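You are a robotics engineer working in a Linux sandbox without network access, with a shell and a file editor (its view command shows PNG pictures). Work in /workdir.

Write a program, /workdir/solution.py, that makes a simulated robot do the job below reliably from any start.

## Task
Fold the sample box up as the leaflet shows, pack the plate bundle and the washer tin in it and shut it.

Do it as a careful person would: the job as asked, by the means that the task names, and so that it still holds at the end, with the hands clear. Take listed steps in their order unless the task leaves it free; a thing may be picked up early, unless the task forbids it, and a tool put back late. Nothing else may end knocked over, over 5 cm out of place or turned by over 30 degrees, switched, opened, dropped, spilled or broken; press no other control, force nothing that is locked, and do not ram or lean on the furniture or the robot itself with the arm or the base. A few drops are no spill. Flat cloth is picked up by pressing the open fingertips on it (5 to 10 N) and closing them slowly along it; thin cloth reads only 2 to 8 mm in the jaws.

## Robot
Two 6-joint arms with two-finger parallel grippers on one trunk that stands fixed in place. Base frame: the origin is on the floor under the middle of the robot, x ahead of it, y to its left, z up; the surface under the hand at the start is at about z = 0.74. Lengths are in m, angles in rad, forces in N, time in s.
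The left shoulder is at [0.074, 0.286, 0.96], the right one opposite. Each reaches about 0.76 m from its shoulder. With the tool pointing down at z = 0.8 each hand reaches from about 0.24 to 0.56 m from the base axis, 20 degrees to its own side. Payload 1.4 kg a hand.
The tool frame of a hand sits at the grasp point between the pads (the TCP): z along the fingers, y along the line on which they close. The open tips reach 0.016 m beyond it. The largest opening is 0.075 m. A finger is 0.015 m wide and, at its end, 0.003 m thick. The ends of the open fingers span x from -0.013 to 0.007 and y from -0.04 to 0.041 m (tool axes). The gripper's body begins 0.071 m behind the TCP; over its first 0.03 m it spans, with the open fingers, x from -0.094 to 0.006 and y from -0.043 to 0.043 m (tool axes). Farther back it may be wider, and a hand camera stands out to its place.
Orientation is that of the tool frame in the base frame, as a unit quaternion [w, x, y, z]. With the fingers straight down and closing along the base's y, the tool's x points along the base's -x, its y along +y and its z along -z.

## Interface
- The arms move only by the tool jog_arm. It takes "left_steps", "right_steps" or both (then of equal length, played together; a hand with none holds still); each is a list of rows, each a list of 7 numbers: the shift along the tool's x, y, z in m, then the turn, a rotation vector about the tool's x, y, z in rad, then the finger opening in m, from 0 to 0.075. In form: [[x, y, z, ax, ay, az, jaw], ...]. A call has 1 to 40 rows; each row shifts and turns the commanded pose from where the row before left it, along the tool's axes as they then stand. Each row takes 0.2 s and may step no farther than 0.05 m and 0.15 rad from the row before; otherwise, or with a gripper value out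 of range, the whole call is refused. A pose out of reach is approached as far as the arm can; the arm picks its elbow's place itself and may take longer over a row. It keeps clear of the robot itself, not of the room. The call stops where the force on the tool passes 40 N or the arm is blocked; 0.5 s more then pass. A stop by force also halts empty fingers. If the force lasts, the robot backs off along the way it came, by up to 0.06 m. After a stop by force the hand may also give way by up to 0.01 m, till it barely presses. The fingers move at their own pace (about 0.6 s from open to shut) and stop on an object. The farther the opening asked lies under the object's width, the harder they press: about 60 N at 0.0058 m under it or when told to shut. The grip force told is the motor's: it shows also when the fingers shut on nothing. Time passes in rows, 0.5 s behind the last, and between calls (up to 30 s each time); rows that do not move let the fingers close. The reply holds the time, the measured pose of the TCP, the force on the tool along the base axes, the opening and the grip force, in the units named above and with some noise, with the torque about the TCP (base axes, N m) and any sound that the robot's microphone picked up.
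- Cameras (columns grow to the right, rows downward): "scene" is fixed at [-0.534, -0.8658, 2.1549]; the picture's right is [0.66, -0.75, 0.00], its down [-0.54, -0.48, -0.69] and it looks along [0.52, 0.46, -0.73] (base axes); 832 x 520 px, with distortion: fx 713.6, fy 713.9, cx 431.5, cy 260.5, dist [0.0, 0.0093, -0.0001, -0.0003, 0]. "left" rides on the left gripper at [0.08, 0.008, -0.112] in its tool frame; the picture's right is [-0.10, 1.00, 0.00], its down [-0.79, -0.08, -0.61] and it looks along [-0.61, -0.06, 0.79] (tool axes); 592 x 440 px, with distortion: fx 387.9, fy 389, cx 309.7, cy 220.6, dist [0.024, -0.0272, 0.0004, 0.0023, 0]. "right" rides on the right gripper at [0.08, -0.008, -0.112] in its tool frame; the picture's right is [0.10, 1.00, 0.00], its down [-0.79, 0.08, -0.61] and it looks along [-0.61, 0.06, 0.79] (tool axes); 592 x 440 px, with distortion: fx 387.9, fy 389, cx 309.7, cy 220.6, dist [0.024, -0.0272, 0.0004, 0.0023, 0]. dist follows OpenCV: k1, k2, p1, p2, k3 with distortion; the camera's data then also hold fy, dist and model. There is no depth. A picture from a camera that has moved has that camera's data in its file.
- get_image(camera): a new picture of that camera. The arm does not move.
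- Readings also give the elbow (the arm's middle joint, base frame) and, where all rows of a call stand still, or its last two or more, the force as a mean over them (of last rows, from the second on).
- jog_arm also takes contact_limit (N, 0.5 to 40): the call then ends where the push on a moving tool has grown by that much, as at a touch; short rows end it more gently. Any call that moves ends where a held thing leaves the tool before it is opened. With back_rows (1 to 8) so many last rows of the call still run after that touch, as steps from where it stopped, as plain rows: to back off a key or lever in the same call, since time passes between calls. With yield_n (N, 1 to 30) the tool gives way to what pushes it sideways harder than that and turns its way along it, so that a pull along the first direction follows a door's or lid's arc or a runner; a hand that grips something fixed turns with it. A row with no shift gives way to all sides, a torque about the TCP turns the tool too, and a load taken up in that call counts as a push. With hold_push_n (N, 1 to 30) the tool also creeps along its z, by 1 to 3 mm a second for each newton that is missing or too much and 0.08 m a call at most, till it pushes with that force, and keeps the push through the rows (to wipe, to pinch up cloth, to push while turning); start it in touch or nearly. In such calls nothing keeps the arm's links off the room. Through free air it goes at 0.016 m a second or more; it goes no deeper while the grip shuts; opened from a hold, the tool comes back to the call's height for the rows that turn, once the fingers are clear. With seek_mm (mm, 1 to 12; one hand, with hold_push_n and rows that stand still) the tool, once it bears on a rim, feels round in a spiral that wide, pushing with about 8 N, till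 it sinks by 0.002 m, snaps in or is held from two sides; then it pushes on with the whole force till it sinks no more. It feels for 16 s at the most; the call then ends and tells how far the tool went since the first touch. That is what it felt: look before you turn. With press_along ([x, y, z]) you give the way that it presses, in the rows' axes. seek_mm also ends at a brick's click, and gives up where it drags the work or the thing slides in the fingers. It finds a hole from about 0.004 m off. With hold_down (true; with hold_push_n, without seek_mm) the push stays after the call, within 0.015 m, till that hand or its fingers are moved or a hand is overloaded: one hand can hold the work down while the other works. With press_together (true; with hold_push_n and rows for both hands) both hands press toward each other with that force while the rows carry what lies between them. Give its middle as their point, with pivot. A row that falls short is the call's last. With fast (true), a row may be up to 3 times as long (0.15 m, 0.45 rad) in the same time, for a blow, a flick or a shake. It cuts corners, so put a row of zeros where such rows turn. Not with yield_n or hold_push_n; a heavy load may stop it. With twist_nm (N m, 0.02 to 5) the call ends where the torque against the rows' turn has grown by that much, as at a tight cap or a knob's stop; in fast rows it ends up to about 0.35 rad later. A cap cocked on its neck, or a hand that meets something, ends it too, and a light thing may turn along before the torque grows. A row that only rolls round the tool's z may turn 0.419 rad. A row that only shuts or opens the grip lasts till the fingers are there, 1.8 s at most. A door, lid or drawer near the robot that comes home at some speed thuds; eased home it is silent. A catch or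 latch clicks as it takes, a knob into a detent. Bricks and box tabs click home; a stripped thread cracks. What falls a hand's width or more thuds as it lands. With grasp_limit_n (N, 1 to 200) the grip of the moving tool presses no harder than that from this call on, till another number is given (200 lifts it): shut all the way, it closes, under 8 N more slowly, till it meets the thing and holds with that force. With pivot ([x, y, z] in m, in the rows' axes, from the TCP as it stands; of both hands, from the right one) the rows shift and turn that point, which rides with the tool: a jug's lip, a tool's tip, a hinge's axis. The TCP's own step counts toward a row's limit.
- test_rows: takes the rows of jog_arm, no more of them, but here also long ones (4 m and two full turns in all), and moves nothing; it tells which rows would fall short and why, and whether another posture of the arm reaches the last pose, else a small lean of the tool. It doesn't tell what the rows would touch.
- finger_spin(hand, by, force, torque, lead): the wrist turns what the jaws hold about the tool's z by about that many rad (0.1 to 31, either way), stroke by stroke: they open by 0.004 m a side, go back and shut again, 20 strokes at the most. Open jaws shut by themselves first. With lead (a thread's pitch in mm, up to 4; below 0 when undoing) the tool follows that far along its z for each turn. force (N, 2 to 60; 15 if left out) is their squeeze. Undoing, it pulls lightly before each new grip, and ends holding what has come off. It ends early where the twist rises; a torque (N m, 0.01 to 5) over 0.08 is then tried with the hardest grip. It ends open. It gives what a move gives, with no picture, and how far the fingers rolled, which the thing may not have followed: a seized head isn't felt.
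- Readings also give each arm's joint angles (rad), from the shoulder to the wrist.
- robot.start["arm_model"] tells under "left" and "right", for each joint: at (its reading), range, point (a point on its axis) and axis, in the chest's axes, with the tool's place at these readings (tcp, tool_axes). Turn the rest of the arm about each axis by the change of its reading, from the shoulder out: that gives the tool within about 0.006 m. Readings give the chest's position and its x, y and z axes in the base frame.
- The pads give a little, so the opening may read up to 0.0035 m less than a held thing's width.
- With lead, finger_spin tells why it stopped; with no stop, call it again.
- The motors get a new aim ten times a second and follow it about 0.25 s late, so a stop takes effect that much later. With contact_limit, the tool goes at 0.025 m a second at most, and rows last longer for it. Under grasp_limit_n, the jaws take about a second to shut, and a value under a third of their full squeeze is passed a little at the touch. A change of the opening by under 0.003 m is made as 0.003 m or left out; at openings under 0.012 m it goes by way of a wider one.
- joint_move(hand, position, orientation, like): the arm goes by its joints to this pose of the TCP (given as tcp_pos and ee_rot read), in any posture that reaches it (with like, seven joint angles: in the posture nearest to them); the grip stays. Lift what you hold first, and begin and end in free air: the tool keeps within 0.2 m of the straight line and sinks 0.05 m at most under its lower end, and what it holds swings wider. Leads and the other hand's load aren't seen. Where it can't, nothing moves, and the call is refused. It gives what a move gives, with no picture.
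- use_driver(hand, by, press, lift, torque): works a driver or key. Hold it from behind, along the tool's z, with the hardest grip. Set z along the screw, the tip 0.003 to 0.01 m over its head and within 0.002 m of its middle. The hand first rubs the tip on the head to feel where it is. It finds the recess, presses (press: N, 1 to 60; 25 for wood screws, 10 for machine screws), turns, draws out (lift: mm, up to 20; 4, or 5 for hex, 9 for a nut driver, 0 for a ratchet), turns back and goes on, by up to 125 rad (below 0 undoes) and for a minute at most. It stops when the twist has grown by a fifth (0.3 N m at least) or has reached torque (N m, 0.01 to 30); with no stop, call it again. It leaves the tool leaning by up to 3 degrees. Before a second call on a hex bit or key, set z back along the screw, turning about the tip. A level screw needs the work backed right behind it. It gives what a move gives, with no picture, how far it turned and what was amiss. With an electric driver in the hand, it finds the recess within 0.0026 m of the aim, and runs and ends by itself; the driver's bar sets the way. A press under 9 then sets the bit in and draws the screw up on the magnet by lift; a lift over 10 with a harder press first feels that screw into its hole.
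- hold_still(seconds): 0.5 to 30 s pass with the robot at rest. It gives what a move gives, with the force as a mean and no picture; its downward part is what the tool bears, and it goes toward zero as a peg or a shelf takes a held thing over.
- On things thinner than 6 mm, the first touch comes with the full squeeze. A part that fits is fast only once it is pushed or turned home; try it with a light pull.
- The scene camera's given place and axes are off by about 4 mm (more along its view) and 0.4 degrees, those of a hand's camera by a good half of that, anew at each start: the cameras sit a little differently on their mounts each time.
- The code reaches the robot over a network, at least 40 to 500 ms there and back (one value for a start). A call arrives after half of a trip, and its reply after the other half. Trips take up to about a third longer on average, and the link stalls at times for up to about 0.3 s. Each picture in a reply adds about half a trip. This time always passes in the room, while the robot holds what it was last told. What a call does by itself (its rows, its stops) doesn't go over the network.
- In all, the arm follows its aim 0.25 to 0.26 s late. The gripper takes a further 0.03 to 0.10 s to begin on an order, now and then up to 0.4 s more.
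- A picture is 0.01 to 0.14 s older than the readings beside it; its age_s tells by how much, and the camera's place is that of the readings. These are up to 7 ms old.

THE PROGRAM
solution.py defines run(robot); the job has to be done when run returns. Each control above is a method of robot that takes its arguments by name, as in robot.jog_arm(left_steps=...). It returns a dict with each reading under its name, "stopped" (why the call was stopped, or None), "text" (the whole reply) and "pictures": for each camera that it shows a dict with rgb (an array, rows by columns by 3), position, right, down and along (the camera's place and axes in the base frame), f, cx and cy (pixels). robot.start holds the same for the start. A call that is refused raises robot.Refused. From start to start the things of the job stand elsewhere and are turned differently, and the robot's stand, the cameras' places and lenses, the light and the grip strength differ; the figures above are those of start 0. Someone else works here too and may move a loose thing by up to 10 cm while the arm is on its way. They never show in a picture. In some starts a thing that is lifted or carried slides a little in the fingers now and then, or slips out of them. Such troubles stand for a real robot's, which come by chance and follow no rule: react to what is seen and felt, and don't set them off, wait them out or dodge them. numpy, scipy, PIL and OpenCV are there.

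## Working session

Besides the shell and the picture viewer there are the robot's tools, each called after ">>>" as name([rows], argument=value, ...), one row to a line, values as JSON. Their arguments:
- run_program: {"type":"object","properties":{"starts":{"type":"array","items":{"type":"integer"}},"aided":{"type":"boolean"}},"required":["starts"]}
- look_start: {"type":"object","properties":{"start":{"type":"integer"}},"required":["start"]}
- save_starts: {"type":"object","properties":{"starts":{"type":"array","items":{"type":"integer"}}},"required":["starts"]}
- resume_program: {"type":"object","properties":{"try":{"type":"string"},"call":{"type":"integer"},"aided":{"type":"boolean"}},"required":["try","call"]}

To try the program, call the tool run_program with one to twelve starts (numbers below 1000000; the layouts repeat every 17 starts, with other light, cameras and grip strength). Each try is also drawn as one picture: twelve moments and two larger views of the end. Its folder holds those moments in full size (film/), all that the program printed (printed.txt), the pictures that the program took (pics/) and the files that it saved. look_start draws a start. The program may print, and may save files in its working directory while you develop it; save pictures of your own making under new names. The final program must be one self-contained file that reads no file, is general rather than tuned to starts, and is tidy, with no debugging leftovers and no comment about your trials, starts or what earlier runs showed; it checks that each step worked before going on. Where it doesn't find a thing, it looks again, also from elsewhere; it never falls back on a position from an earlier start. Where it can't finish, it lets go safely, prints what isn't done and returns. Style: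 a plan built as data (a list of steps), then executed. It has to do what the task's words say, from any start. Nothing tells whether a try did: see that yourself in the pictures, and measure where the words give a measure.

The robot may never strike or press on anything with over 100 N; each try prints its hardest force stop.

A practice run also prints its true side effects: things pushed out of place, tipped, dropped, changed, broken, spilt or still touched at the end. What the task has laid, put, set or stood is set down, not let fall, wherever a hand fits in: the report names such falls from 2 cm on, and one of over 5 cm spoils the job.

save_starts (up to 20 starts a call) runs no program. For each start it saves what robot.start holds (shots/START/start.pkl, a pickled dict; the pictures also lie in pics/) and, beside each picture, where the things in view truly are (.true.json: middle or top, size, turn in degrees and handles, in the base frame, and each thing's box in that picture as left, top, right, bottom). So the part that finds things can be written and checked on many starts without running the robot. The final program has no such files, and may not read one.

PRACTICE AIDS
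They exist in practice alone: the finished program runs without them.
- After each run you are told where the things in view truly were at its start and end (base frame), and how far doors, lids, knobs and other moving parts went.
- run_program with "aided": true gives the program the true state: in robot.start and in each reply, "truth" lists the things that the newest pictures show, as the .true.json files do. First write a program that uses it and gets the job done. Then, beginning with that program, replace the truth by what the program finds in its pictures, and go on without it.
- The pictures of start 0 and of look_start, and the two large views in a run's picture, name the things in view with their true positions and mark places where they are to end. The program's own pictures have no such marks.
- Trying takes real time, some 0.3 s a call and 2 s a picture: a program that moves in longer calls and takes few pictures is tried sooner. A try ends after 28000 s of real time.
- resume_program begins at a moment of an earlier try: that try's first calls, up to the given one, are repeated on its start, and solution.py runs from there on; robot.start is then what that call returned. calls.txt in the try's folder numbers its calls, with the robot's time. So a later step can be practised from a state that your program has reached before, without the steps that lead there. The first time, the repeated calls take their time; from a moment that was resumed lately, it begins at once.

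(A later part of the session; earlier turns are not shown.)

```bash
cd /workdir; ls; ls dev; wc -l dev/*.py; cat dev/mk.sh; cat dev/last.sh
```

```text
dev
geo.py
kin_probe.py
pics
runs
shots
show.py
solution.py
start0
v
base.py
blank.py
body.py
calib.py
camlib.py
card.py
e27.py
e28.py
e29.py
e30.py
fitk.py
flat.py
fold.py
kin.py
last.sh
lg.py
mk.sh
mont.py
off1.py
off2.py
old
ops.py
ov.py
plan.py
rig.py
tips.py
xp.py
   59 dev/base.py
   88 dev/blank.py
   52 dev/body.py
  108 dev/calib.py
   10 dev/camlib.py
   58 dev/card.py
    9 dev/e27.py
   18 dev/e28.py
   13 dev/e29.py
   11 dev/e30.py
   16 dev/fitk.py
   81 dev/flat.py
  140 dev/fold.py
  130 dev/kin.py
   10 dev/lg.py
   13 dev/mont.py
   23 dev/off1.py
   12 dev/off2.py
   88 dev/ops.py
   17 dev/ov.py
  135 dev/plan.py
  160 dev/rig.py
   31 dev/tips.py
  111 dev/xp.py
 1393 total
#!/bin/bash
cd /workdir/dev; cat kin.py body.py calib.py flat.py tips.py rig.py card.py plan.py xp.py "$@" > ../solution.py
#!/bin/bash
cd /workdir; d=$(ls -d runs/* | tail -1); echo $d $(date +%T); cat $d/printed.txt | grep -v '^  File\|^    '
```

```bash
cd /workdir/dev; cat kin.py body.py
```

```text
import re
from collections import namedtuple

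import cv2
import numpy as np
from scipy.ndimage import map_coordinates
from scipy.spatial.transform import Rotation

X, Y, Z = np.eye(3)
TABLE = 0.74


# ---------------------------------------------------------------- poses

def unit(v):
    v = np.asarray(v, float)
    return v / (np.linalg.norm(v, axis=-1, keepdims=True) + 1e-12)


def rot(v):
    """Rotation matrices of rotation vectors."""
    v = np.asarray(v, float)
    a = np.linalg.norm(v, axis=-1)[..., None, None] + 1e-12
    K = np.zeros(v.shape[:-1] + (3, 3))
    K[..., 2, 1], K[..., 0, 2], K[..., 1, 0] = v[..., 0], v[..., 1], v[..., 2]
    K = (K - np.swapaxes(K, -1, -2)) / a
    return np.eye(3) + np.sin(a) * K + (1 - np.cos(a)) * K @ K


def rotvec(R):
    return Rotation.from_matrix(R).as_rotvec()


def pose(R=np.eye(3), p=np.zeros(3)):
    R, p = np.asarray(R, float), np.asarray(p, float)
    T = np.zeros(np.broadcast_shapes(R.shape[:-2], p.shape[:-1]) + (4, 4))
    T[..., :3, :3], T[..., :3, 3], T[..., 3, 3] = R, p, 1
    return T


def inv(T):
    R = np.swapaxes(T[..., :3, :3], -1, -2)
    return pose(R, -(R @ T[..., :3, 3:])[..., 0])


def apply(T, P):
    """Points P (n x 3, or one) carried by the pose or poses T."""
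    P = np.asarray(P, float)
    out = np.atleast_2d(P) @ np.swapaxes(T[..., :3, :3], -1, -2) + T[..., None, :3, 3]
    return out[..., 0, :] if P.ndim == 1 else out


def twist(v, centre):
    """A shift v[:3] with a turn v[3:] about a centre."""
    R = rot(v[..., 3:])
    return pose(R, centre - R @ centre + v[..., :3])


def frame(z, x_hint):
    z = unit(z)
    x = unit(x_hint - z * (x_hint * z).sum(-1, keepdims=True))
    return np.stack([x, np.cross(z, x), z], -1)


# ---------------------------------------------------------------- the arms' kinematics

SIDE = {'left': 1.0, 'right': -1.0}
OTHER = {'left': 'right', 'right': 'left'}
LIMITS = np.array([[-2.58, 2.58], [-1.536, 2.059], [0.035, 3.054], [-1.536, 1.536], [-1.536, 1.536], [-2.059, 2.059]])
STIFFNESS = np.array([80., 80., 80., 10., 10., 10.])
FLEX = np.array([0.0008, 0.0008, 0.0008, 0.011, 0.011, 0.011])
DEAD_BAND = np.array([0.002, 0.007, 0.005, 0.005, 0.004, 0.003])
AXES = np.array([Z, Y, Y, Y, Z, X])
LINKS = np.array([[0.02, 0, 0], [0, 0, 0.264], [0.245, 0, 0.06], [0.074, 0, 0], [0, 0, 0]])
FLANGE = pose([[0, 0, 1], [0, 1, 0], [-1, 0, 0]], [0.1663, 0, -0.044])
TIP = 0.016
END = np.array([0.0025, 0, TIP])
HEEL = np.array([-0.094, 0, -0.071])


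def shoulder(hand):
    return np.array([0.06, 0.3 * SIDE[hand], 0.96])


def joints_of(hand, reading):
    q, s = reading[hand + '_joint angles'], SIDE[hand]
    return np.array([-s * q[0], q[1], q[3], q[4], s * (q[5] - np.pi / 2), -s * q[6]])


def chain(hand, q):
    """The frames of the six joints and of the tool."""
    q = np.asarray(q) - [0, 0, np.pi / 2, 0, 0, 0]
    frames = [pose(rot(q[..., :1] * Z), shoulder(hand))]
    for j in range(1, 6):
        frames.append(frames[-1] @ pose(rot(q[..., j:j + 1] * AXES[j]), LINKS[j - 1]))
    return frames + [frames[-1] @ FLANGE]


def fk(hand, q):
    return chain(hand, q)[-1]


def ik(hand, T):
    """Joint angles for tool poses, and the margin to the nearest limit (below 0: out of reach)."""
    F = T @ inv(FLANGE)
    W = F[..., :3, 3] - shoulder(hand)
    yaw = np.arctan2(W[..., 1], W[..., 0])
    M = rot(-yaw[..., None] * Z) @ F[..., :3, :3]
    pitch = (np.arctan2(-M[..., 2, 0], M[..., 0, 0]) + 1) % (2 * np.pi) - 1
    r = np.hypot(W[..., 0], W[..., 1]) - 0.02 - 0.074 * np.cos(pitch)
    h = W[..., 2] + 0.074 * np.sin(pitch)
    a, b, d = 0.264, np.hypot(0.245, 0.06), np.hypot(r, h)
    bend = np.arccos(np.clip((d * d - a * a - b * b) / (2 * a * b), -1, 1))
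    lift = np.arctan2(r, h) - np.arctan2(b * np.sin(bend), a + b * np.cos(bend))
    elbow = bend + np.arctan2(0.06, 0.245)
    q = np.stack([yaw, lift, elbow, pitch - lift - elbow + np.pi / 2, np.arcsin(np.clip(M[..., 1, 0], -1, 1)),
                  np.arctan2(-M[..., 1, 2], M[..., 1, 1])], -1)
    return q, np.minimum(np.minimum(q - LIMITS[:, 0], LIMITS[:, 1] - q).min(-1), (a + b - d) * 10)


def torques(frames, point, force):
    """The joint torques with which a point of the hand exerts a force."""
    return np.stack([(np.cross(F[..., :3, :3] @ a, point - F[..., :3, 3]) * force).sum(-1) for F, a in zip(frames, AXES)], -1)


def weight_torques(frames):
    total = 0
    for link, mass, centre in ((1, 1.5, [0, 0, 0.13]), (2, 1.0, [0.12, 0, 0.055]), (3, 0.5, [0.06, 0, 0.05]), (6, 1.0, [-0.04, 0, -0.12])):
        total = total + torques(frames, apply(frames[link], centre), 9.81 * mass * Z) * (np.arange(6) <= link)
    return total


# ---------------------------------------------------------------- the robot's shape, as balls (x, y, z, radius)

def row_of_balls(a, b, r0, r1, n):
    return np.linspace(np.r_[a, r0], np.r_[b, r1], n)


UPPER_ARM = row_of_balls([0, 0, 0.09], [0, 0, 0.264], 0.042, 0.042, 5)
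FOREARM = np.vstack([row_of_balls([0, 0, 0.01], [0.05, 0, 0.06], 0.045, 0.04, 3),
                     row_of_balls([0.09, 0, 0.06], [0.245, 0, 0.06], 0.033, 0.038, 6)])
WRIST = np.array([[0.025, 0, 0.04, 0.035], [0.074, 0, 0.055, 0.036], [0.074, 0, 0.075, 0.036]])
PALM = np.vstack([row_of_balls([-0.044, 0, -0.185], [-0.044, 0, -0.115], 0.034, 0.034, 4),
                  row_of_balls([0.005, 0, -0.124], [0.065, 0, -0.122], 0.009, 0.009, 5), [[0.088, 0, -0.122, 0.018]]]
                 + [row_of_balls([-0.082, y, -0.085], [-0.006, y, -0.085], 0.016, 0.016, 4) for y in (-0.03, 0, 0.03)])
FINGER = np.vstack([row_of_balls([0.003, 0.002, 0.013], [0.0, 0.008, -0.064], 0.003, 0.009, 9),
                    row_of_balls([-0.004, 0.002, 0.013], [-0.036, 0.005, -0.032], 0.003, 0.006, 7),
                    row_of_balls([-0.048, 0.007, -0.046], [-0.086, 0.008, -0.062], 0.007, 0.009, 4), [[-0.025, 0.007, -0.055, 0.01]]])


def placed(T, balls):
    P = apply(T, balls[:, :3])
    return np.concatenate([P, np.broadcast_to(balls[:, 3:], P.shape[:-1] + (1,))], -1)


def hand_balls(jaw):
    finger = FINGER + [0, jaw / 2, 0, 0]
    return np.vstack([finger, finger * [1, -1, 1, 1], PALM])


def arm_balls(hand, q, jaw):
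    F = chain(hand, q)
    return np.concatenate([placed(F[6], hand_balls(jaw)), placed(F[3], WRIST), placed(F[2], FOREARM), placed(F[1], UPPER_ARM)], -2)


def ball_gap(A, B):
    """The least distance between two sets of balls."""
    a, b = A[..., :3], B[..., :3]
    d = (a * a).sum(-1)[..., None] + (b * b).sum(-1)[..., None, :] - 2 * a @ np.swapaxes(b, -1, -2)
    return (np.sqrt(np.maximum(d, 0)) - A[..., 3:] - B[..., None, :, 3]).min((-1, -2))


def block_gaps(balls, T, half):
    """The distance of each ball from a block with this pose and these half sizes."""
    d = np.abs((balls[..., :3] - T[:3, 3]) @ T[:3, :3]) - half
    return np.linalg.norm(np.maximum(d, 0), axis=-1) + np.minimum(d.max(-1), 0) - balls[..., 3]


def trunk_gap(balls):
    shelf = block_gaps(balls, pose(p=[0, 0, 0.865]), [0.16, 0.45, 0.028]).min(-1)
    mast = (np.hypot(balls[..., 0] + 0.02, balls[..., 1]) - np.where(balls[..., 2] < 0.86, 0.13, 0.06) - balls[..., 3]).min(-1)
    return np.minimum(shelf, mast)
```

```bash
cd /workdir/dev; cat rig.py card.py
```

```text
# ---------------------------------------------------------------- moving the arms

MOST_LEAD = 0.1, 0.29
NONE = np.zeros(3)
Aim = namedtuple('Aim', 'pose jaw force at step', defaults=(NONE, END, 0.02))


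class Failure(Exception):
    """A step did not work."""


def tips_at(R, point, across=0.0):
    """The tool pose that puts the finger ends (or the point that far across them) there."""
    return pose(R, point - R @ END - R[..., 1] * np.asarray(across)[..., None])


def blend(A, B, share):
    """Poses between A and B; the finger ends go straight."""
    R = A[:3, :3] @ rot(share[:, None] * rotvec(A[:3, :3].T @ B[:3, :3]))
    a, b = apply(A, END), apply(B, END)
    return tips_at(R, a + share[:, None] * (b - a))


def lead(hand, q, force, at):
    """How far the joints must be asked beyond their places for a point of the tool to exert a force, and what share
    of the force they can be asked for."""
    frames = chain(hand, q)
    point = frames[6][..., :3, 3] + (frames[6][..., :3, :3] @ at[..., None])[..., 0]
    extra = torques(frames, point, force) * (1 / STIFFNESS + FLEX)
    change = fk(hand, q + extra) - frames[6]
    far, turned = np.linalg.norm(change[..., :3, 3], axis=-1), np.linalg.norm(change[..., :3, :3], axis=(-1, -2)) / np.sqrt(2)
    share = 1 / np.maximum(1, np.maximum(far / MOST_LEAD[0], turned / MOST_LEAD[1]))
    return extra * share[..., None], share


class Rig:
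    """Moves the soft arms to true poses: it asks for as much more as friction and the wanted force take up."""

    def __init__(self, robot):
        self.robot, self.reading, self.belief = robot, robot.start, Belief(robot.start)
        self.sent = {h: read_pose(robot.start, h) for h in SIDE}
        self.q = {h: self.joints(h) for h in SIDE}
        self.lag = {h: np.zeros(6) for h in SIDE}
        self.jaw = {h: min(0.075, robot.start[h + '_grip_width']) for h in SIDE}
        self.aim = {h: Aim(self.belief.tool(h, self.q[h]), self.jaw[h]) for h in SIDE}
        self.slips = 0

    def joints(self, hand):
        return ik(hand, read_pose(self.reading, hand))[0]

    def load(self, hand):
        """The joint torques with which the arm presses."""
        return STIFFNESS * (ik(hand, self.sent[hand])[0] - self.joints(hand))

    def tool(self, hand):
        return self.belief.tool(hand, self.joints(hand) - FLEX * self.load(hand))

    def tips(self, hand, at=END):
        return apply(self.tool(hand), at)

    def miss(self, hand):
        """How far the working finger's end is from where it is meant to be."""
        aim = self.aim[hand]
        return self.tips(hand, aim.at) - apply(aim.pose, aim.at)

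    def anchor(self, hand):
        """Makes the commanded pose known."""
        T = read_pose(self.reading, hand)
        x, y, z, w = Rotation.from_matrix(T[:3, :3]).as_quat()
        self.reading = self.robot.joint_move(hand=hand, position=T[:3, 3].tolist(), orientation=[w, x, y, z])
        self.sent[hand] = T

    def settle(self):
        """Takes the arms as they stand."""
        for h in SIDE:
            self.anchor(h)
            self.q[h], self.lag[h] = ik(h, self.sent[h])[0], np.zeros(6)
            self.aim[h] = Aim(self.belief.tool(h, self.q[h]), self.jaw[h])

    def commands(self, hand, qs, loads):
        out = []
        for q, extra in zip(qs, lead(hand, qs, loads[:, :3], loads[:, 3:])[0]):
            self.lag[hand] = np.clip(self.lag[hand] + 4 * (q - self.q[hand]), -DEAD_BAND, DEAD_BAND)
            self.q[hand] = q
            out.append(np.clip(q + extra + self.lag[hand], LIMITS[:, 0] + 0.01, LIMITS[:, 1] - 0.01))
        return fk(hand, np.array(out))

    def send(self, goals, **options):
        """Commands {hand: [(pose, opening)]}, a row or more for each. A stop because a grip lost its hold drops
        the push of both hands; that is taken up again."""
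        rows, at = [], {h: self.sent[h] for h in goals}
        for i, goal in enumerate(zip(*goals.values())):
            steps = [as_vector(inv(at[h]) @ T) for h, (T, _) in zip(goals, goal)]
            n = 1 + int(max(max(np.linalg.norm(s[:3]) / 0.045, np.linalg.norm(s[3:]) / 0.14) for s in steps))
            ways = {h: blend(at[h], T, np.arange(1, n + 1) / n) for h, (T, _) in zip(goals, goal)}
            for k in range(n):
                row = {h: as_vector(inv(at[h]) @ ways[h][k]).tolist() + [float(jaw)] for h, (_, jaw) in zip(goals, goal)}
                at = {h: ways[h][k] for h in goals}
                rows.append((i, row, at))
        for first in range(0, len(rows), 40):
            part = rows[first:first + 40]
            self.reading = self.robot.jog_arm(**{h + '_steps': [row[h] for _, row, _ in part] for h in goals}, **options)
            why = self.reading['stopped'] or ('out of reach' if 'out of reach' in self.reading['text'] else None)
            stop_row = re.search(r'in row (\d+)', why or '')
            i, row, at = part[min(int(stop_row.group(1)), len(part)) - 1 if stop_row else -1]
            for h in goals:
                self.sent[h], self.jaw[h] = at[h], row[h][6]
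            if why and 'left the tool' in why:
                self.slips += 1
                rest = {h: [(self.sent[h], self.jaw[h])] * 2 for h in SIDE}
                for h in SIDE:
                    self.anchor(h)
                self.send(rest)
                return self.send({h: goal[i:] for h, goal in goals.items()}, **options)
            if why:
                self.settle()
                raise Failure('an arm was stopped: ' + why)

    def play(self, tracks, **options):
        """Runs {hand: (joint angles, openings, forces with their places)}."""
        self.send({h: list(zip(self.commands(h, qs, forces), jaws)) for h, (qs, jaws, forces) in tracks.items()}, **options)

    def move(self, ways, turn=0.12, **options):
        """Leads the hands through {hand: [aims]} in straight lines, in step with each other."""
        poses, jaws, forces = ({h: [] for h in ways} for _ in range(3))
        for aims in zip(*ways.values()):
            n = 1
            for h, aim in zip(ways, aims):
                now = self.aim[h]
                n = max(n, np.linalg.norm(apply(aim.pose, END) - apply(now.pose, END)) / aim.step,
                        np.linalg.norm(as_vector(inv(now.pose) @ aim.pose)[3:]) / turn, np.linalg.norm(aim.force - now.force) / 3)
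            share = np.arange(1, np.ceil(n) + 1) / np.ceil(n)
            for h, aim in zip(ways, aims):
                now, self.aim[h] = self.aim[h], aim
                poses[h] += list(blend(now.pose, aim.pose, share))
                jaws[h] += list(now.jaw + share * (aim.jaw - now.jaw))
                forces[h] += list(np.linspace(np.r_[now.force, now.at], np.r_[aim.force, aim.at], len(share) + 1)[1:])
        tracks = {}
        for h in ways:
            qs, margin = self.belief.joints(h, np.array(poses[h]))
            if margin.min() < 0:
                raise Failure('the %s hand cannot reach' % h)
            tracks[h] = qs, jaws[h], np.array(forces[h])
        self.play(tracks, **options)

    def grip(self, hand, jaw, rows=3, **options):
        """Opens or shuts the fingers where they stand."""
        self.aim[hand] = self.aim[hand]._replace(jaw=jaw)
        self.send({hand: [(self.sent[hand], jaw)] * rows}, **options)
        return self.reading[hand + '_grip_width']

    def swing(self, hand, postures, aim):
        """Leads a hand by its joints through these postures, the last of which is the aim's."""
        qs = [self.q[hand]]
        for q in postures:
            qs += list(np.linspace(qs[-1], q, 2 + int(np.abs((q - qs[-1]) * [1.4, 1.4, 1.4, 1, 1, 1]).max() / 0.12))[1:])
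        self.play({hand: (np.array(qs[1:]), [aim.jaw] * len(qs), np.zeros((len(qs) - 1, 6)))})
        self.aim[hand] = aim


# ---------------------------------------------------------------- the box: panels in the flat blank's frame (mm)

CARD = 0.003
Panel = namedtuple('Panel', 'parent hinge out outline')


def flat_blank():
    """Each panel with a point of its crease, the way from there to its far edge, and its outline, which
    begins and ends on the crease."""
    def both(half):
        return half + [(-x, y) for x, y in half[::-1]]

    drawn = {'base': (None, (0, 0), (0, 1), both([(86.5, -81.6), (86.5, 81.6)])),
             'front wall': ('base', (0, -81.6), (0, -1), both([(87.5, -81.6), (87.5, -136.7)])),
             'wall top': ('front wall', (0, -136.7), (0, -1), both([(86, -136.7), (84.6, -143.3)])),
             'inner wall': ('wall top', (0, -143.3), (0, -1), both([(84.6, -143.3), (81.3, -198.2), (65, -198.2), (62.5, -201.5),
                                                                    (33.5, -201.5), (31, -198.2)])),
             'back wall': ('base', (0, 81.6), (0, 1), both([(83.3, 81.6), (83.3, 136.6)])),
             'lid': ('back wall', (0, 136.6), (0, 1), both([(83.3, 136.6), (83.3, 289.6)])),
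             'flap': ('lid', (0, 289.6), (0, 1), both([(77.3, 290.5), (66, 336)]))}
    for s, side in ((1, 'right'), (-1, 'left')):
        drawn[side + ' side'] = 'base', (86.5 * s, 0), (s, 0), [(x * s, y) for x, y in ((86.5, -78.2), (141.8, -78.2), (141.8, 78.2), (86.5, 78.2))]
        drawn[side + ' wing'] = 'lid', (82.2 * s, 213), (s, 0), [(x * s, y) for x, y in (
            (82.2, 143.5), (90, 145), (98, 150.5), (108, 159), (116, 170), (129.5, 194), (129.5, 265), (82.2, 282.5))]
        for e, end in ((-1, 'front'), (1, 'back')):
            drawn['%s %s ear' % (side, end)] = side + ' side', (114.9 * s, 78.2 * e), (0, e), [(x * s, y * e) for x, y in (
                (89.5, 78.2), (89.5, 138.3), (131, 138.3), (140.3, 119.5), (140.3, 78.2))]
    return {name: Panel(parent, np.r_[np.array(hinge) / 1000, CARD / 2], np.r_[out, 0.0], np.array(outline) / 1000)
            for name, (parent, hinge, out, outline) in drawn.items()}


PANELS = flat_blank()
CREASES = list(PANELS)[1:]


def crease_axis(name):
    return np.cross(PANELS[name].out, Z)


def panel_poses(angles):
    """For each panel, what carries its points from the flat blank to the box folded by {crease: degrees};
    the panel named under 'held' stays on the table."""
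    poses = {'base': np.eye(4)}
    for name in CREASES:
        R = rot(np.radians(angles.get(name, 0.0))[..., None] * crease_axis(name))
        poses[name] = poses[PANELS[name].parent] @ pose(R, PANELS[name].hinge - R @ PANELS[name].hinge)
    back = inv(poses[angles.get('held', 'base')])
    return {name: back @ T for name, T in poses.items()}


def panel_blocks(box, angles):
    blocks = []
    for name, T in panel_poses(angles).items():
        low, high = PANELS[name].outline.min(0), PANELS[name].outline.max(0)
        blocks.append((box @ T @ pose(p=np.r_[(low + high) / 2, CARD / 2]), np.r_[(high - low) / 2, CARD / 2]))
    return blocks
```

```bash
cd /workdir/dev; cat plan.py xp.py
```

```text
# ---------------------------------------------------------------- choosing how to hold the hands, and how to get there

Key = namedtuple('Key', 'point jaw force finger tilt angles step', defaults=(NONE, NONE, NONE, {}, 0.02))
Key.__doc__ = """A moment of a stroke, in the box's frame: where the finger on the side `finger` ends (or the middle between
both), the force exerted, a turn added to the hand's stance, and the creases that differ from now."""
Stroke = namedtuple('Stroke', 'keys stances costs touches', defaults=((),))


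def stances(closing, leans, swivels=(0,), cants=(0,)):
    """Tool orientations that close along a level way: leaning in the fingers' plane, swivelled about the
    upright and canted sideways, each either way round, with how far they are from upright."""
    found, costs = [], []
    for way in (1, -1):
        for lean in leans:
            for swivel in swivels:
                for cant in cants:
                    found.append(rot(swivel * Z) @ frame(-Z, np.cross(Z, closing) * way) @ rot(lean * Y) @ rot(cant * X))
                    costs.append(0.5 * lean ** 2 + 2 * cant ** 2 + (8 * swivel ** 2 if len(swivels) < 8 else 0))
    return np.array(found), np.array(costs)


def key_across(stance, key):
    return key.jaw / 2 * np.sign(stance[..., 1] @ key.finger)


def key_pose(box, stance, key):
    R = rot(key.tilt) @ stance
    return box @ tips_at(R, key.point + np.maximum(0.008 * R[..., 2:, 0], -0.002 * R[..., 2:, 0]) * Z, key_across(stance, key))


def strain(gap, wanted):
    return 3 * np.maximum(0, 1 - gap / wanted) ** 2 + 100 * (gap < 0)


class Planner:
    """Knows what stands in the arms' way."""

    def __init__(self, rig):
        self.rig, self.belief = rig, rig.belief
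        self.angles = dict.fromkeys(CREASES, 0.0)
        self.obstacles = {}

    def room_gap(self, balls):
        gaps = [block_gaps(balls, T, half).min(-1) for T, half in self.obstacles.values()]
        return np.min(gaps + [trunk_gap(balls) - 0.008], 0)

    def box_gap(self, balls, angles, touches=()):
        """The gap to table and box; the finger ends may touch, and whole fingers the panels named."""
        n = len(FINGER)
        index = np.arange(balls.shape[-2])
        ends = (index < 2 * n) & (FINGER[index % n, 2] > -0.004) & bool(touches)
        gap = (balls[..., ~ends, 2] - balls[..., ~ends, 3] - TABLE).min(-1)
        low = (balls[..., 2] - balls[..., 3]).reshape(-1, len(index)).min(0)
        for name, (T, half) in zip(PANELS, panel_blocks(self.belief.box(), {**self.angles, **angles})):
            used = ~(index < 2 * n if name in touches else ends) & (low < T[2, 3] + np.abs(T[2, :3]) @ half + 0.03)
            if used.any():
                gap = np.minimum(gap, block_gaps(balls[..., used, :], T, half).min(-1))
        return gap

    def resting(self, hand):
        return arm_balls(hand, self.rig.q[hand], self.rig.aim[hand].jaw)

    def rate(self, hand, stroke, box, keep=40):
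        """The best stances for a stroke, with their costs and the arm's shape at each key."""
        q, margin = self.belief.joints(hand, np.stack([key_pose(box, stroke.stances, k) for k in stroke.keys], 1))
        extra, share = lead(hand, q, np.array([box[:3, :3] @ k.force for k in stroke.keys]), END)
        asked = q + extra
        spare = np.minimum(asked - LIMITS[:, 0], LIMITS[:, 1] - asked).min(-1)
        cost = stroke.costs + 8 * (1 - share.min(1)) ** 2 + strain(np.minimum(margin, spare + 0.1).min(1) - 0.04, 0.2)
        fit = np.argsort(cost)[:6 * keep]
        q, asked, cost, shapes = q[fit], asked[fit], cost[fit], []
        room = box_room = 1.0
        for i, key in enumerate(stroke.keys):
            balls, ahead = arm_balls(hand, q[:, i], key.jaw), arm_balls(hand, asked[:, i], key.jaw)
            room = np.minimum(room, np.minimum(self.room_gap(balls), trunk_gap(ahead) - 0.006))
            box_room = np.minimum(box_room, self.box_gap(balls, key.angles, stroke.touches))
            shapes.append(np.stack([balls, ahead], 1))
        cost = cost + strain(room, 0.025) + strain(box_room, 0.008)
        best = np.argsort(cost)[:keep]
        return stroke.stances[fit[best]], cost[best], np.concatenate(shapes, 1)[best]

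    def choose(self, strokes, box=None):
        """The cost and the stances of {hand: stroke}; the second hand, if any, stays at its last key."""
        box = self.belief.box() if box is None else box
        (hand, stroke), *rest = strokes.items()
        found, costs, shapes = self.rate(hand, stroke, box)
        if not rest:
            costs = costs + strain(ball_gap(shapes, self.resting(OTHER[hand])).min(-1), 0.03)
            return costs.min(), {hand: found[costs.argmin()]}
        others, other_costs, other_shapes = self.rate(*rest[0], box, 80)
        sums = costs[:, None] + other_costs
        best = np.inf, None
        for i, j in zip(*np.unravel_index(np.argsort(sums, None), sums.shape)):
            if sums[i, j] >= min(best[0], 100) and best[1]:
                break
            gap = min(ball_gap(shapes[i], other_shapes[j, k]).min() for k in (-2, -1))
            if sums[i, j] + strain(gap, 0.03) < best[0]:
                best = sums[i, j] + strain(gap, 0.03), {hand: found[i], OTHER[hand]: others[j]}
        return best

    def path_gap(self, hand, qs, jaw):
        balls = arm_balls(hand, qs, jaw)
        return np.minimum(np.minimum(self.room_gap(balls), self.box_gap(balls, {})), ball_gap(balls, self.resting(OTHER[hand])))

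    def route(self, hand, goal, jaw):
        """Joint angles that lead clear of everything to the goal: straight, or by way of a posture between."""
        start, jaw = self.rig.q[hand], max(jaw, self.rig.aim[hand].jaw)
        wanted = np.minimum(0.025, 0.8 * self.path_gap(hand, np.array([start, goal]), jaw))
        share = np.linspace(0, 1, 15)
        needed = np.interp(share, [0, 0.25, 0.75, 1], [wanted[0], 0.025, 0.025, wanted[1]]) - 0.002
        if (self.path_gap(hand, start + share[:, None] * (goal - start), jaw) > needed).all():
            return [goal]
        rng, best = np.random.default_rng(0), (-np.inf, None)
        for spread in (0.15, 0.25, 0.35, 0.5, 0.7):
            vias = (start + goal) / 2 + spread * (rng.normal(size=(40, 6)) * [0.7, 0.7, 0.7, 1, 0.7, 0.7] + [0, -1, 0, 0, 0, 0])
            vias = np.clip(vias, LIMITS[:, 0] + 0.15, LIMITS[:, 1] - 0.15)
            vias = vias[ik(hand, fk(hand, vias))[1] > 0.1]
            fine = np.linspace(0, 1, 25)[:, None]
            paths = start + np.minimum(2 * fine, 1) * (vias[:, None] - start) + np.maximum(2 * fine - 1, 0) * (goal - vias[:, None])
            slack = (self.path_gap(hand, paths, jaw) - np.interp(fine[:, 0], share, needed)).min(1)
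            best = max(best, (slack.max(), vias[slack.argmax()]), key=lambda b: b[0])
            if best[0] > 0:
                break
        if best[0] < -0.012:
            raise Failure('the %s hand finds no free way' % hand)
        return [best[1], goal]

    def travel(self, hand, aim):
        self.rig.swing(hand, self.route(hand, self.belief.joints(hand, aim.pose)[0], aim.jaw), aim)

    def aims(self, stance, keys):
        box = self.belief.box()
        return [Aim(key_pose(box, stance, k), k.jaw, box[:3, :3] @ k.force, END + key_across(stance, k) * Y, k.step) for k in keys]


import pickle, os, time
np.set_printoptions(precision=1, suppress=True, linewidth=200)
class Counter:
    def __init__(s, r, n=0): s.r, s.n, s.start, s.Refused = r, n, r.start, r.Refused
    def __getattr__(s, k):
        f = getattr(s.r, k)
        def g(**kw):
            s.n += 1; r = f(**kw)
            if r.get('stopped'): print('  !! #%d' % s.n, r['stopped'][:70])
            for l in r['text'].split('\n'):
                if any(w in l.lower() for w in ('sound', 'click', 'thud', 'hear', 'crack')): print('  ** #%d' % s.n, l[:120])
            return r
        return g
def save(rig):
    d = {k: v for k, v in rig.__dict__.items() if k not in ('robot', 'belief', 'reading')}
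    d['aim'] = {h: tuple(a) for h, a in d['aim'].items()}
    pickle.dump((d, rig.belief.__dict__, rig.robot.n), open('state%03d.pkl' % rig.robot.n, 'wb')); print('== saved call', rig.robot.n)
def restore(robot, path):
    d, b, n = pickle.load(open(path, 'rb'))
    rig = Rig.__new__(Rig); rig.__dict__.update(d); rig.belief = Belief.__new__(Belief); rig.belief.__dict__.update(b)
    rig.aim = {h: Aim(*a) for h, a in rig.aim.items()}; rig.aim = {h: a if np.size(a.at) == 3 else a._replace(at=END + a.at * Y) for h, a in rig.aim.items()}
    rig.__dict__.setdefault('jaw', {h: a.jaw for h, a in rig.aim.items()}); rig.__dict__.setdefault('slips', 0)
    rig.robot = Counter(robot, n); rig.reading = robot.start
    return rig
def things(r):
    t = r.get('truth') or []
    return {x['name']: x for x in (t['things'] if isinstance(t, dict) else t)}
def short(n): return ''.join(w[0] for w in n.split()[2:]) if n.count(' ') > 2 else n[11:]
def tell(rig, cam='scene', label=''):
    r = rig.robot.get_image(camera=cam); t = things(r); x = t.get('sample box')
    print('  #%d' % rig.robot.n, label, {short(n): v['now'] for n, v in t.items() if abs(v.get('now', 0)) > 0.5 and n.startswith('sample')}, x and (x['centre'], x['yaw'], x['tilt']))
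    return r
def show(rig, *hands):
    B = rig.belief.box()
    for h in hands:
        print('  %.0fs' % rig.reading['time'], h[0], 'tips', apply(inv(B), rig.tips(h)) * 1000, 'aim', apply(inv(B) @ rig.aim[h].pose, END) * 1000, 'F', B[:3, :3].T @ rig.reading[h + '_contact_force'], 'w %.1f' % (rig.reading[h + '_grip_width'] * 1000), 'lag %.0fmm %.0fdeg' % tuple(np.linalg.norm(as_vector(inv(rig.sent[h]) @ read_pose(rig.reading, h)).reshape(2, 3), axis=1) * [1000, 57.3]))
def look_flat(rig, h):
    cam = rig.robot.get_image(camera=h)['pictures'][h]; b = rig.belief
    if rig.reading[h + '_grip_width'] > 0.07 and np.abs(rig.aim[h].force).max() == 0: learn_finger_ends(b, h, cam, rig.reading[h + '_grip_width'])
    q = b.posture(cam, h); b.move_on(h, q); V = b.view(h, q)
    f = fit_flat(cam, V, b.view_spread(h, q), free_mask(cam, inv(b.mount[h]), rig.reading[h + '_grip_width']))
    if f is None: print('  look failed'); return
    tipc = apply(inv(b.mount[h]), TIP * Z)
    print('  look', h[0], f['n'], f['of'], '%.2f' % f['rms'], (apply(inv(f['T']), tipc) - apply(inv(V), tipc)) * 1000)
    b.learn_view(h, q, f['T'], f['H'])
def at(rig, x, y, z): return apply(rig.belief.box(), np.array([x, y, z]) / 1000)
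def along(rig, x, y, z): return rig.belief.box()[:3, :3] @ np.array([x, y, z], float)
PARK = {h: Aim(tips_at(frame(-Z, -X - 0.6 * SIDE[h] * Y), np.array([0.28, 0.50 * SIDE[h], 0.98])), 0.075) for h in SIDE}
def begin(robot, views=5):
    rig = Rig(Counter(robot)); x = things(robot.start)['sample box']
    rig.belief.place(*x['centre'][:2], np.radians(x['yaw']), 0.002, 0.01)
    rig.settle()
    rig.move({h: [PARK[h]._replace(step=0.04)] for h in SIDE}); show(rig, *SIDE)
    rng = np.random.default_rng(1); B = rig.belief.box()
    for h in SIDE:
        n = 0
        while n < views:
            R = frame(np.array([rng.uniform(-.5, .5), rng.uniform(-.8, .8), -1]), rot(Z * rng.uniform(-2.2, 2.2)) @ -X)
            aim = at(rig, rng.uniform(-40, 40), rng.uniform(-100, 250), 0)
            T = pose(R); view = R @ unit([-0.45, 0, 0.9]); hgt = rng.uniform(0.22, 0.32)
            if view[2] > -0.7: continue
            T[:3, 3] = aim + view * hgt / view[2] - R @ [0.08, 0, -0.112]
            q, m = ik(h, T); Bl = arm_balls(h, np.linspace(rig.q[h], q, 12), 0.075)
            if m < 0.15 or trunk_gap(Bl).min() < 0.02 or (Bl[..., 2] - Bl[..., 3]).min() < 0.79 or (Bl[..., 0] + Bl[..., 3] - (Bl[..., 2] - 0.74) * 0.5).max() > B[0, 3] + 0.15: continue
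            n += 1; rig.swing(h, [rig.belief.joints(h, T)[0]], Aim(T, 0.075)); look_flat(rig, h)
        rig.swing(h, [rig.belief.joints(h, PARK[h].pose)[0]], PARK[h])
    rig.offset = rig.belief.x[:3] - truth_pose(rig, things(tell(rig))); rig.angles = {}; save(rig); return rig
def best(rig, h, Ts, jaw, others=None, cost=0):
    q, m = rig.belief.joints(h, Ts); Bl = arm_balls(h, q, jaw)
    s = np.minimum(m / 0.3, trunk_gap(Bl) / 0.03)
    if others is not None: s = np.minimum(s, ball_gap(Bl, others) / 0.04)
    s = np.minimum(s, 1) - cost; k = s.argmax(); print('  best', h, k, 'margin %.2f' % m[k], 'score %.2f' % s[k], q[k]); return Ts[k]
def leans(rig, amax=0.8):
    out = []; c = []
    for a in np.arange(0, amax, 0.1):
        for d in np.arange(0, 6.28, 0.4):
            for r in np.arange(0, 6.28, 0.3):
                out.append(rot(a * np.array([np.cos(d), np.sin(d), 0])) @ frame(-Z, np.array([np.cos(r), np.sin(r), 0]))); c.append(a)
    return np.array(out), np.array(c)
def up(T, d): return pose(p=d * Z) @ T

def tname(n): return 'sample box' if n == 'base' else 'sample box ' + n.replace('wing', 'lid wing').replace('flap', 'lid flap')
def truth_angles(t): return {n: t[tname(n)]['now'] for n in CREASES if tname(n) in t}
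def truth_pose(rig, t, angles={}):
    P = panel_poses({**angles, **truth_angles(t)}); A = []; W = []
    for n, p in PANELS.items():
        if tname(n) in t:
            A.append(apply(P[p.parent], p.hinge)[:2] if p.parent else [0, 0]); W.append(t[tname(n)].get('pivot', t[tname(n)]['centre'])[:2])
    A = np.array(A) @ [1, 1j]; W = np.array(W) @ [1, 1j]
    r = ((W - W.mean()) * (A - A.mean()).conj()).sum(); r /= abs(r); c = W.mean() - r * A.mean()
    return np.array([c.real, c.imag, rig.belief.x[2] + (np.angle(r) - rig.belief.x[2] + np.pi) % (2 * np.pi) - np.pi])
def sync(pl, cams=('scene',), label=''):
    rig = pl.rig; t = {}
    for c in cams: t.update(things(rig.robot.get_image(camera=c)))
    pl.angles.update(truth_angles(t)); x = truth_pose(rig, t, pl.angles) + rig.offset; d = x - rig.belief.x[:3]; rig.belief.x[:3] = x
    rig.angles = pl.angles
    print('  #%d' % rig.robot.n, label, {''.join(w[0] for w in n.split()) if ' ' in n else n: v for n, v in truth_angles(t).items() if abs(v) > 1.5}, 'moved', d * [1000, 1000, 57.3], 'tilt', t.get('sample box', {}).get('tilt'))
def planner(rig, wall=0.64):
    pl = Planner(rig); pl.angles.update(rig.angles)
    R = rot(0.44 * Y); pl.obstacles['leaflet'] = pose(R, np.array([wall, 0, TABLE]) + R @ [0.05, 0, 0.15]), np.array([0.05, 0.4, 0.15])
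    return pl
def wrench(rig, h, point):
    q = rig.joints(h); F = chain(h, q); tau = rig.load(h) - STIFFNESS * rig.lag[h]
    J = np.array([np.r_[np.cross(f[:3, :3] @ a, point - f[:3, 3]), f[:3, :3] @ a] for f, a in zip(F, AXES)])
    w = np.linalg.solve(J, tau); R = rig.belief.box()[:3, :3]
    return R.T @ w[:3], R.T @ w[3:]
def tipshow(rig, h, out, label=''):
    B = inv(rig.belief.box()); T = B @ rig.tool(h); w = rig.reading[h + '_grip_width']; s = np.sign(T[:3, 1] @ out); A = B @ rig.aim[h].pose
    print('  %.0fs' % rig.reading['time'], label, 'tip', apply(T, END + s * w / 2 * Y) * 1000, 'aim', apply(A, END + s * rig.aim[h].jaw / 2 * Y) * 1000, 'F', B[:3, :3] @ rig.reading[h + '_contact_force'], 'cant %.2f' % (-T[:3, 2] @ out), 'lag %.0fmm %.0fdeg' % tuple(np.linalg.norm(as_vector(inv(rig.sent[h]) @ read_pose(rig.reading, h)).reshape(2, 3), axis=1) * [1000, 57.3]))
```

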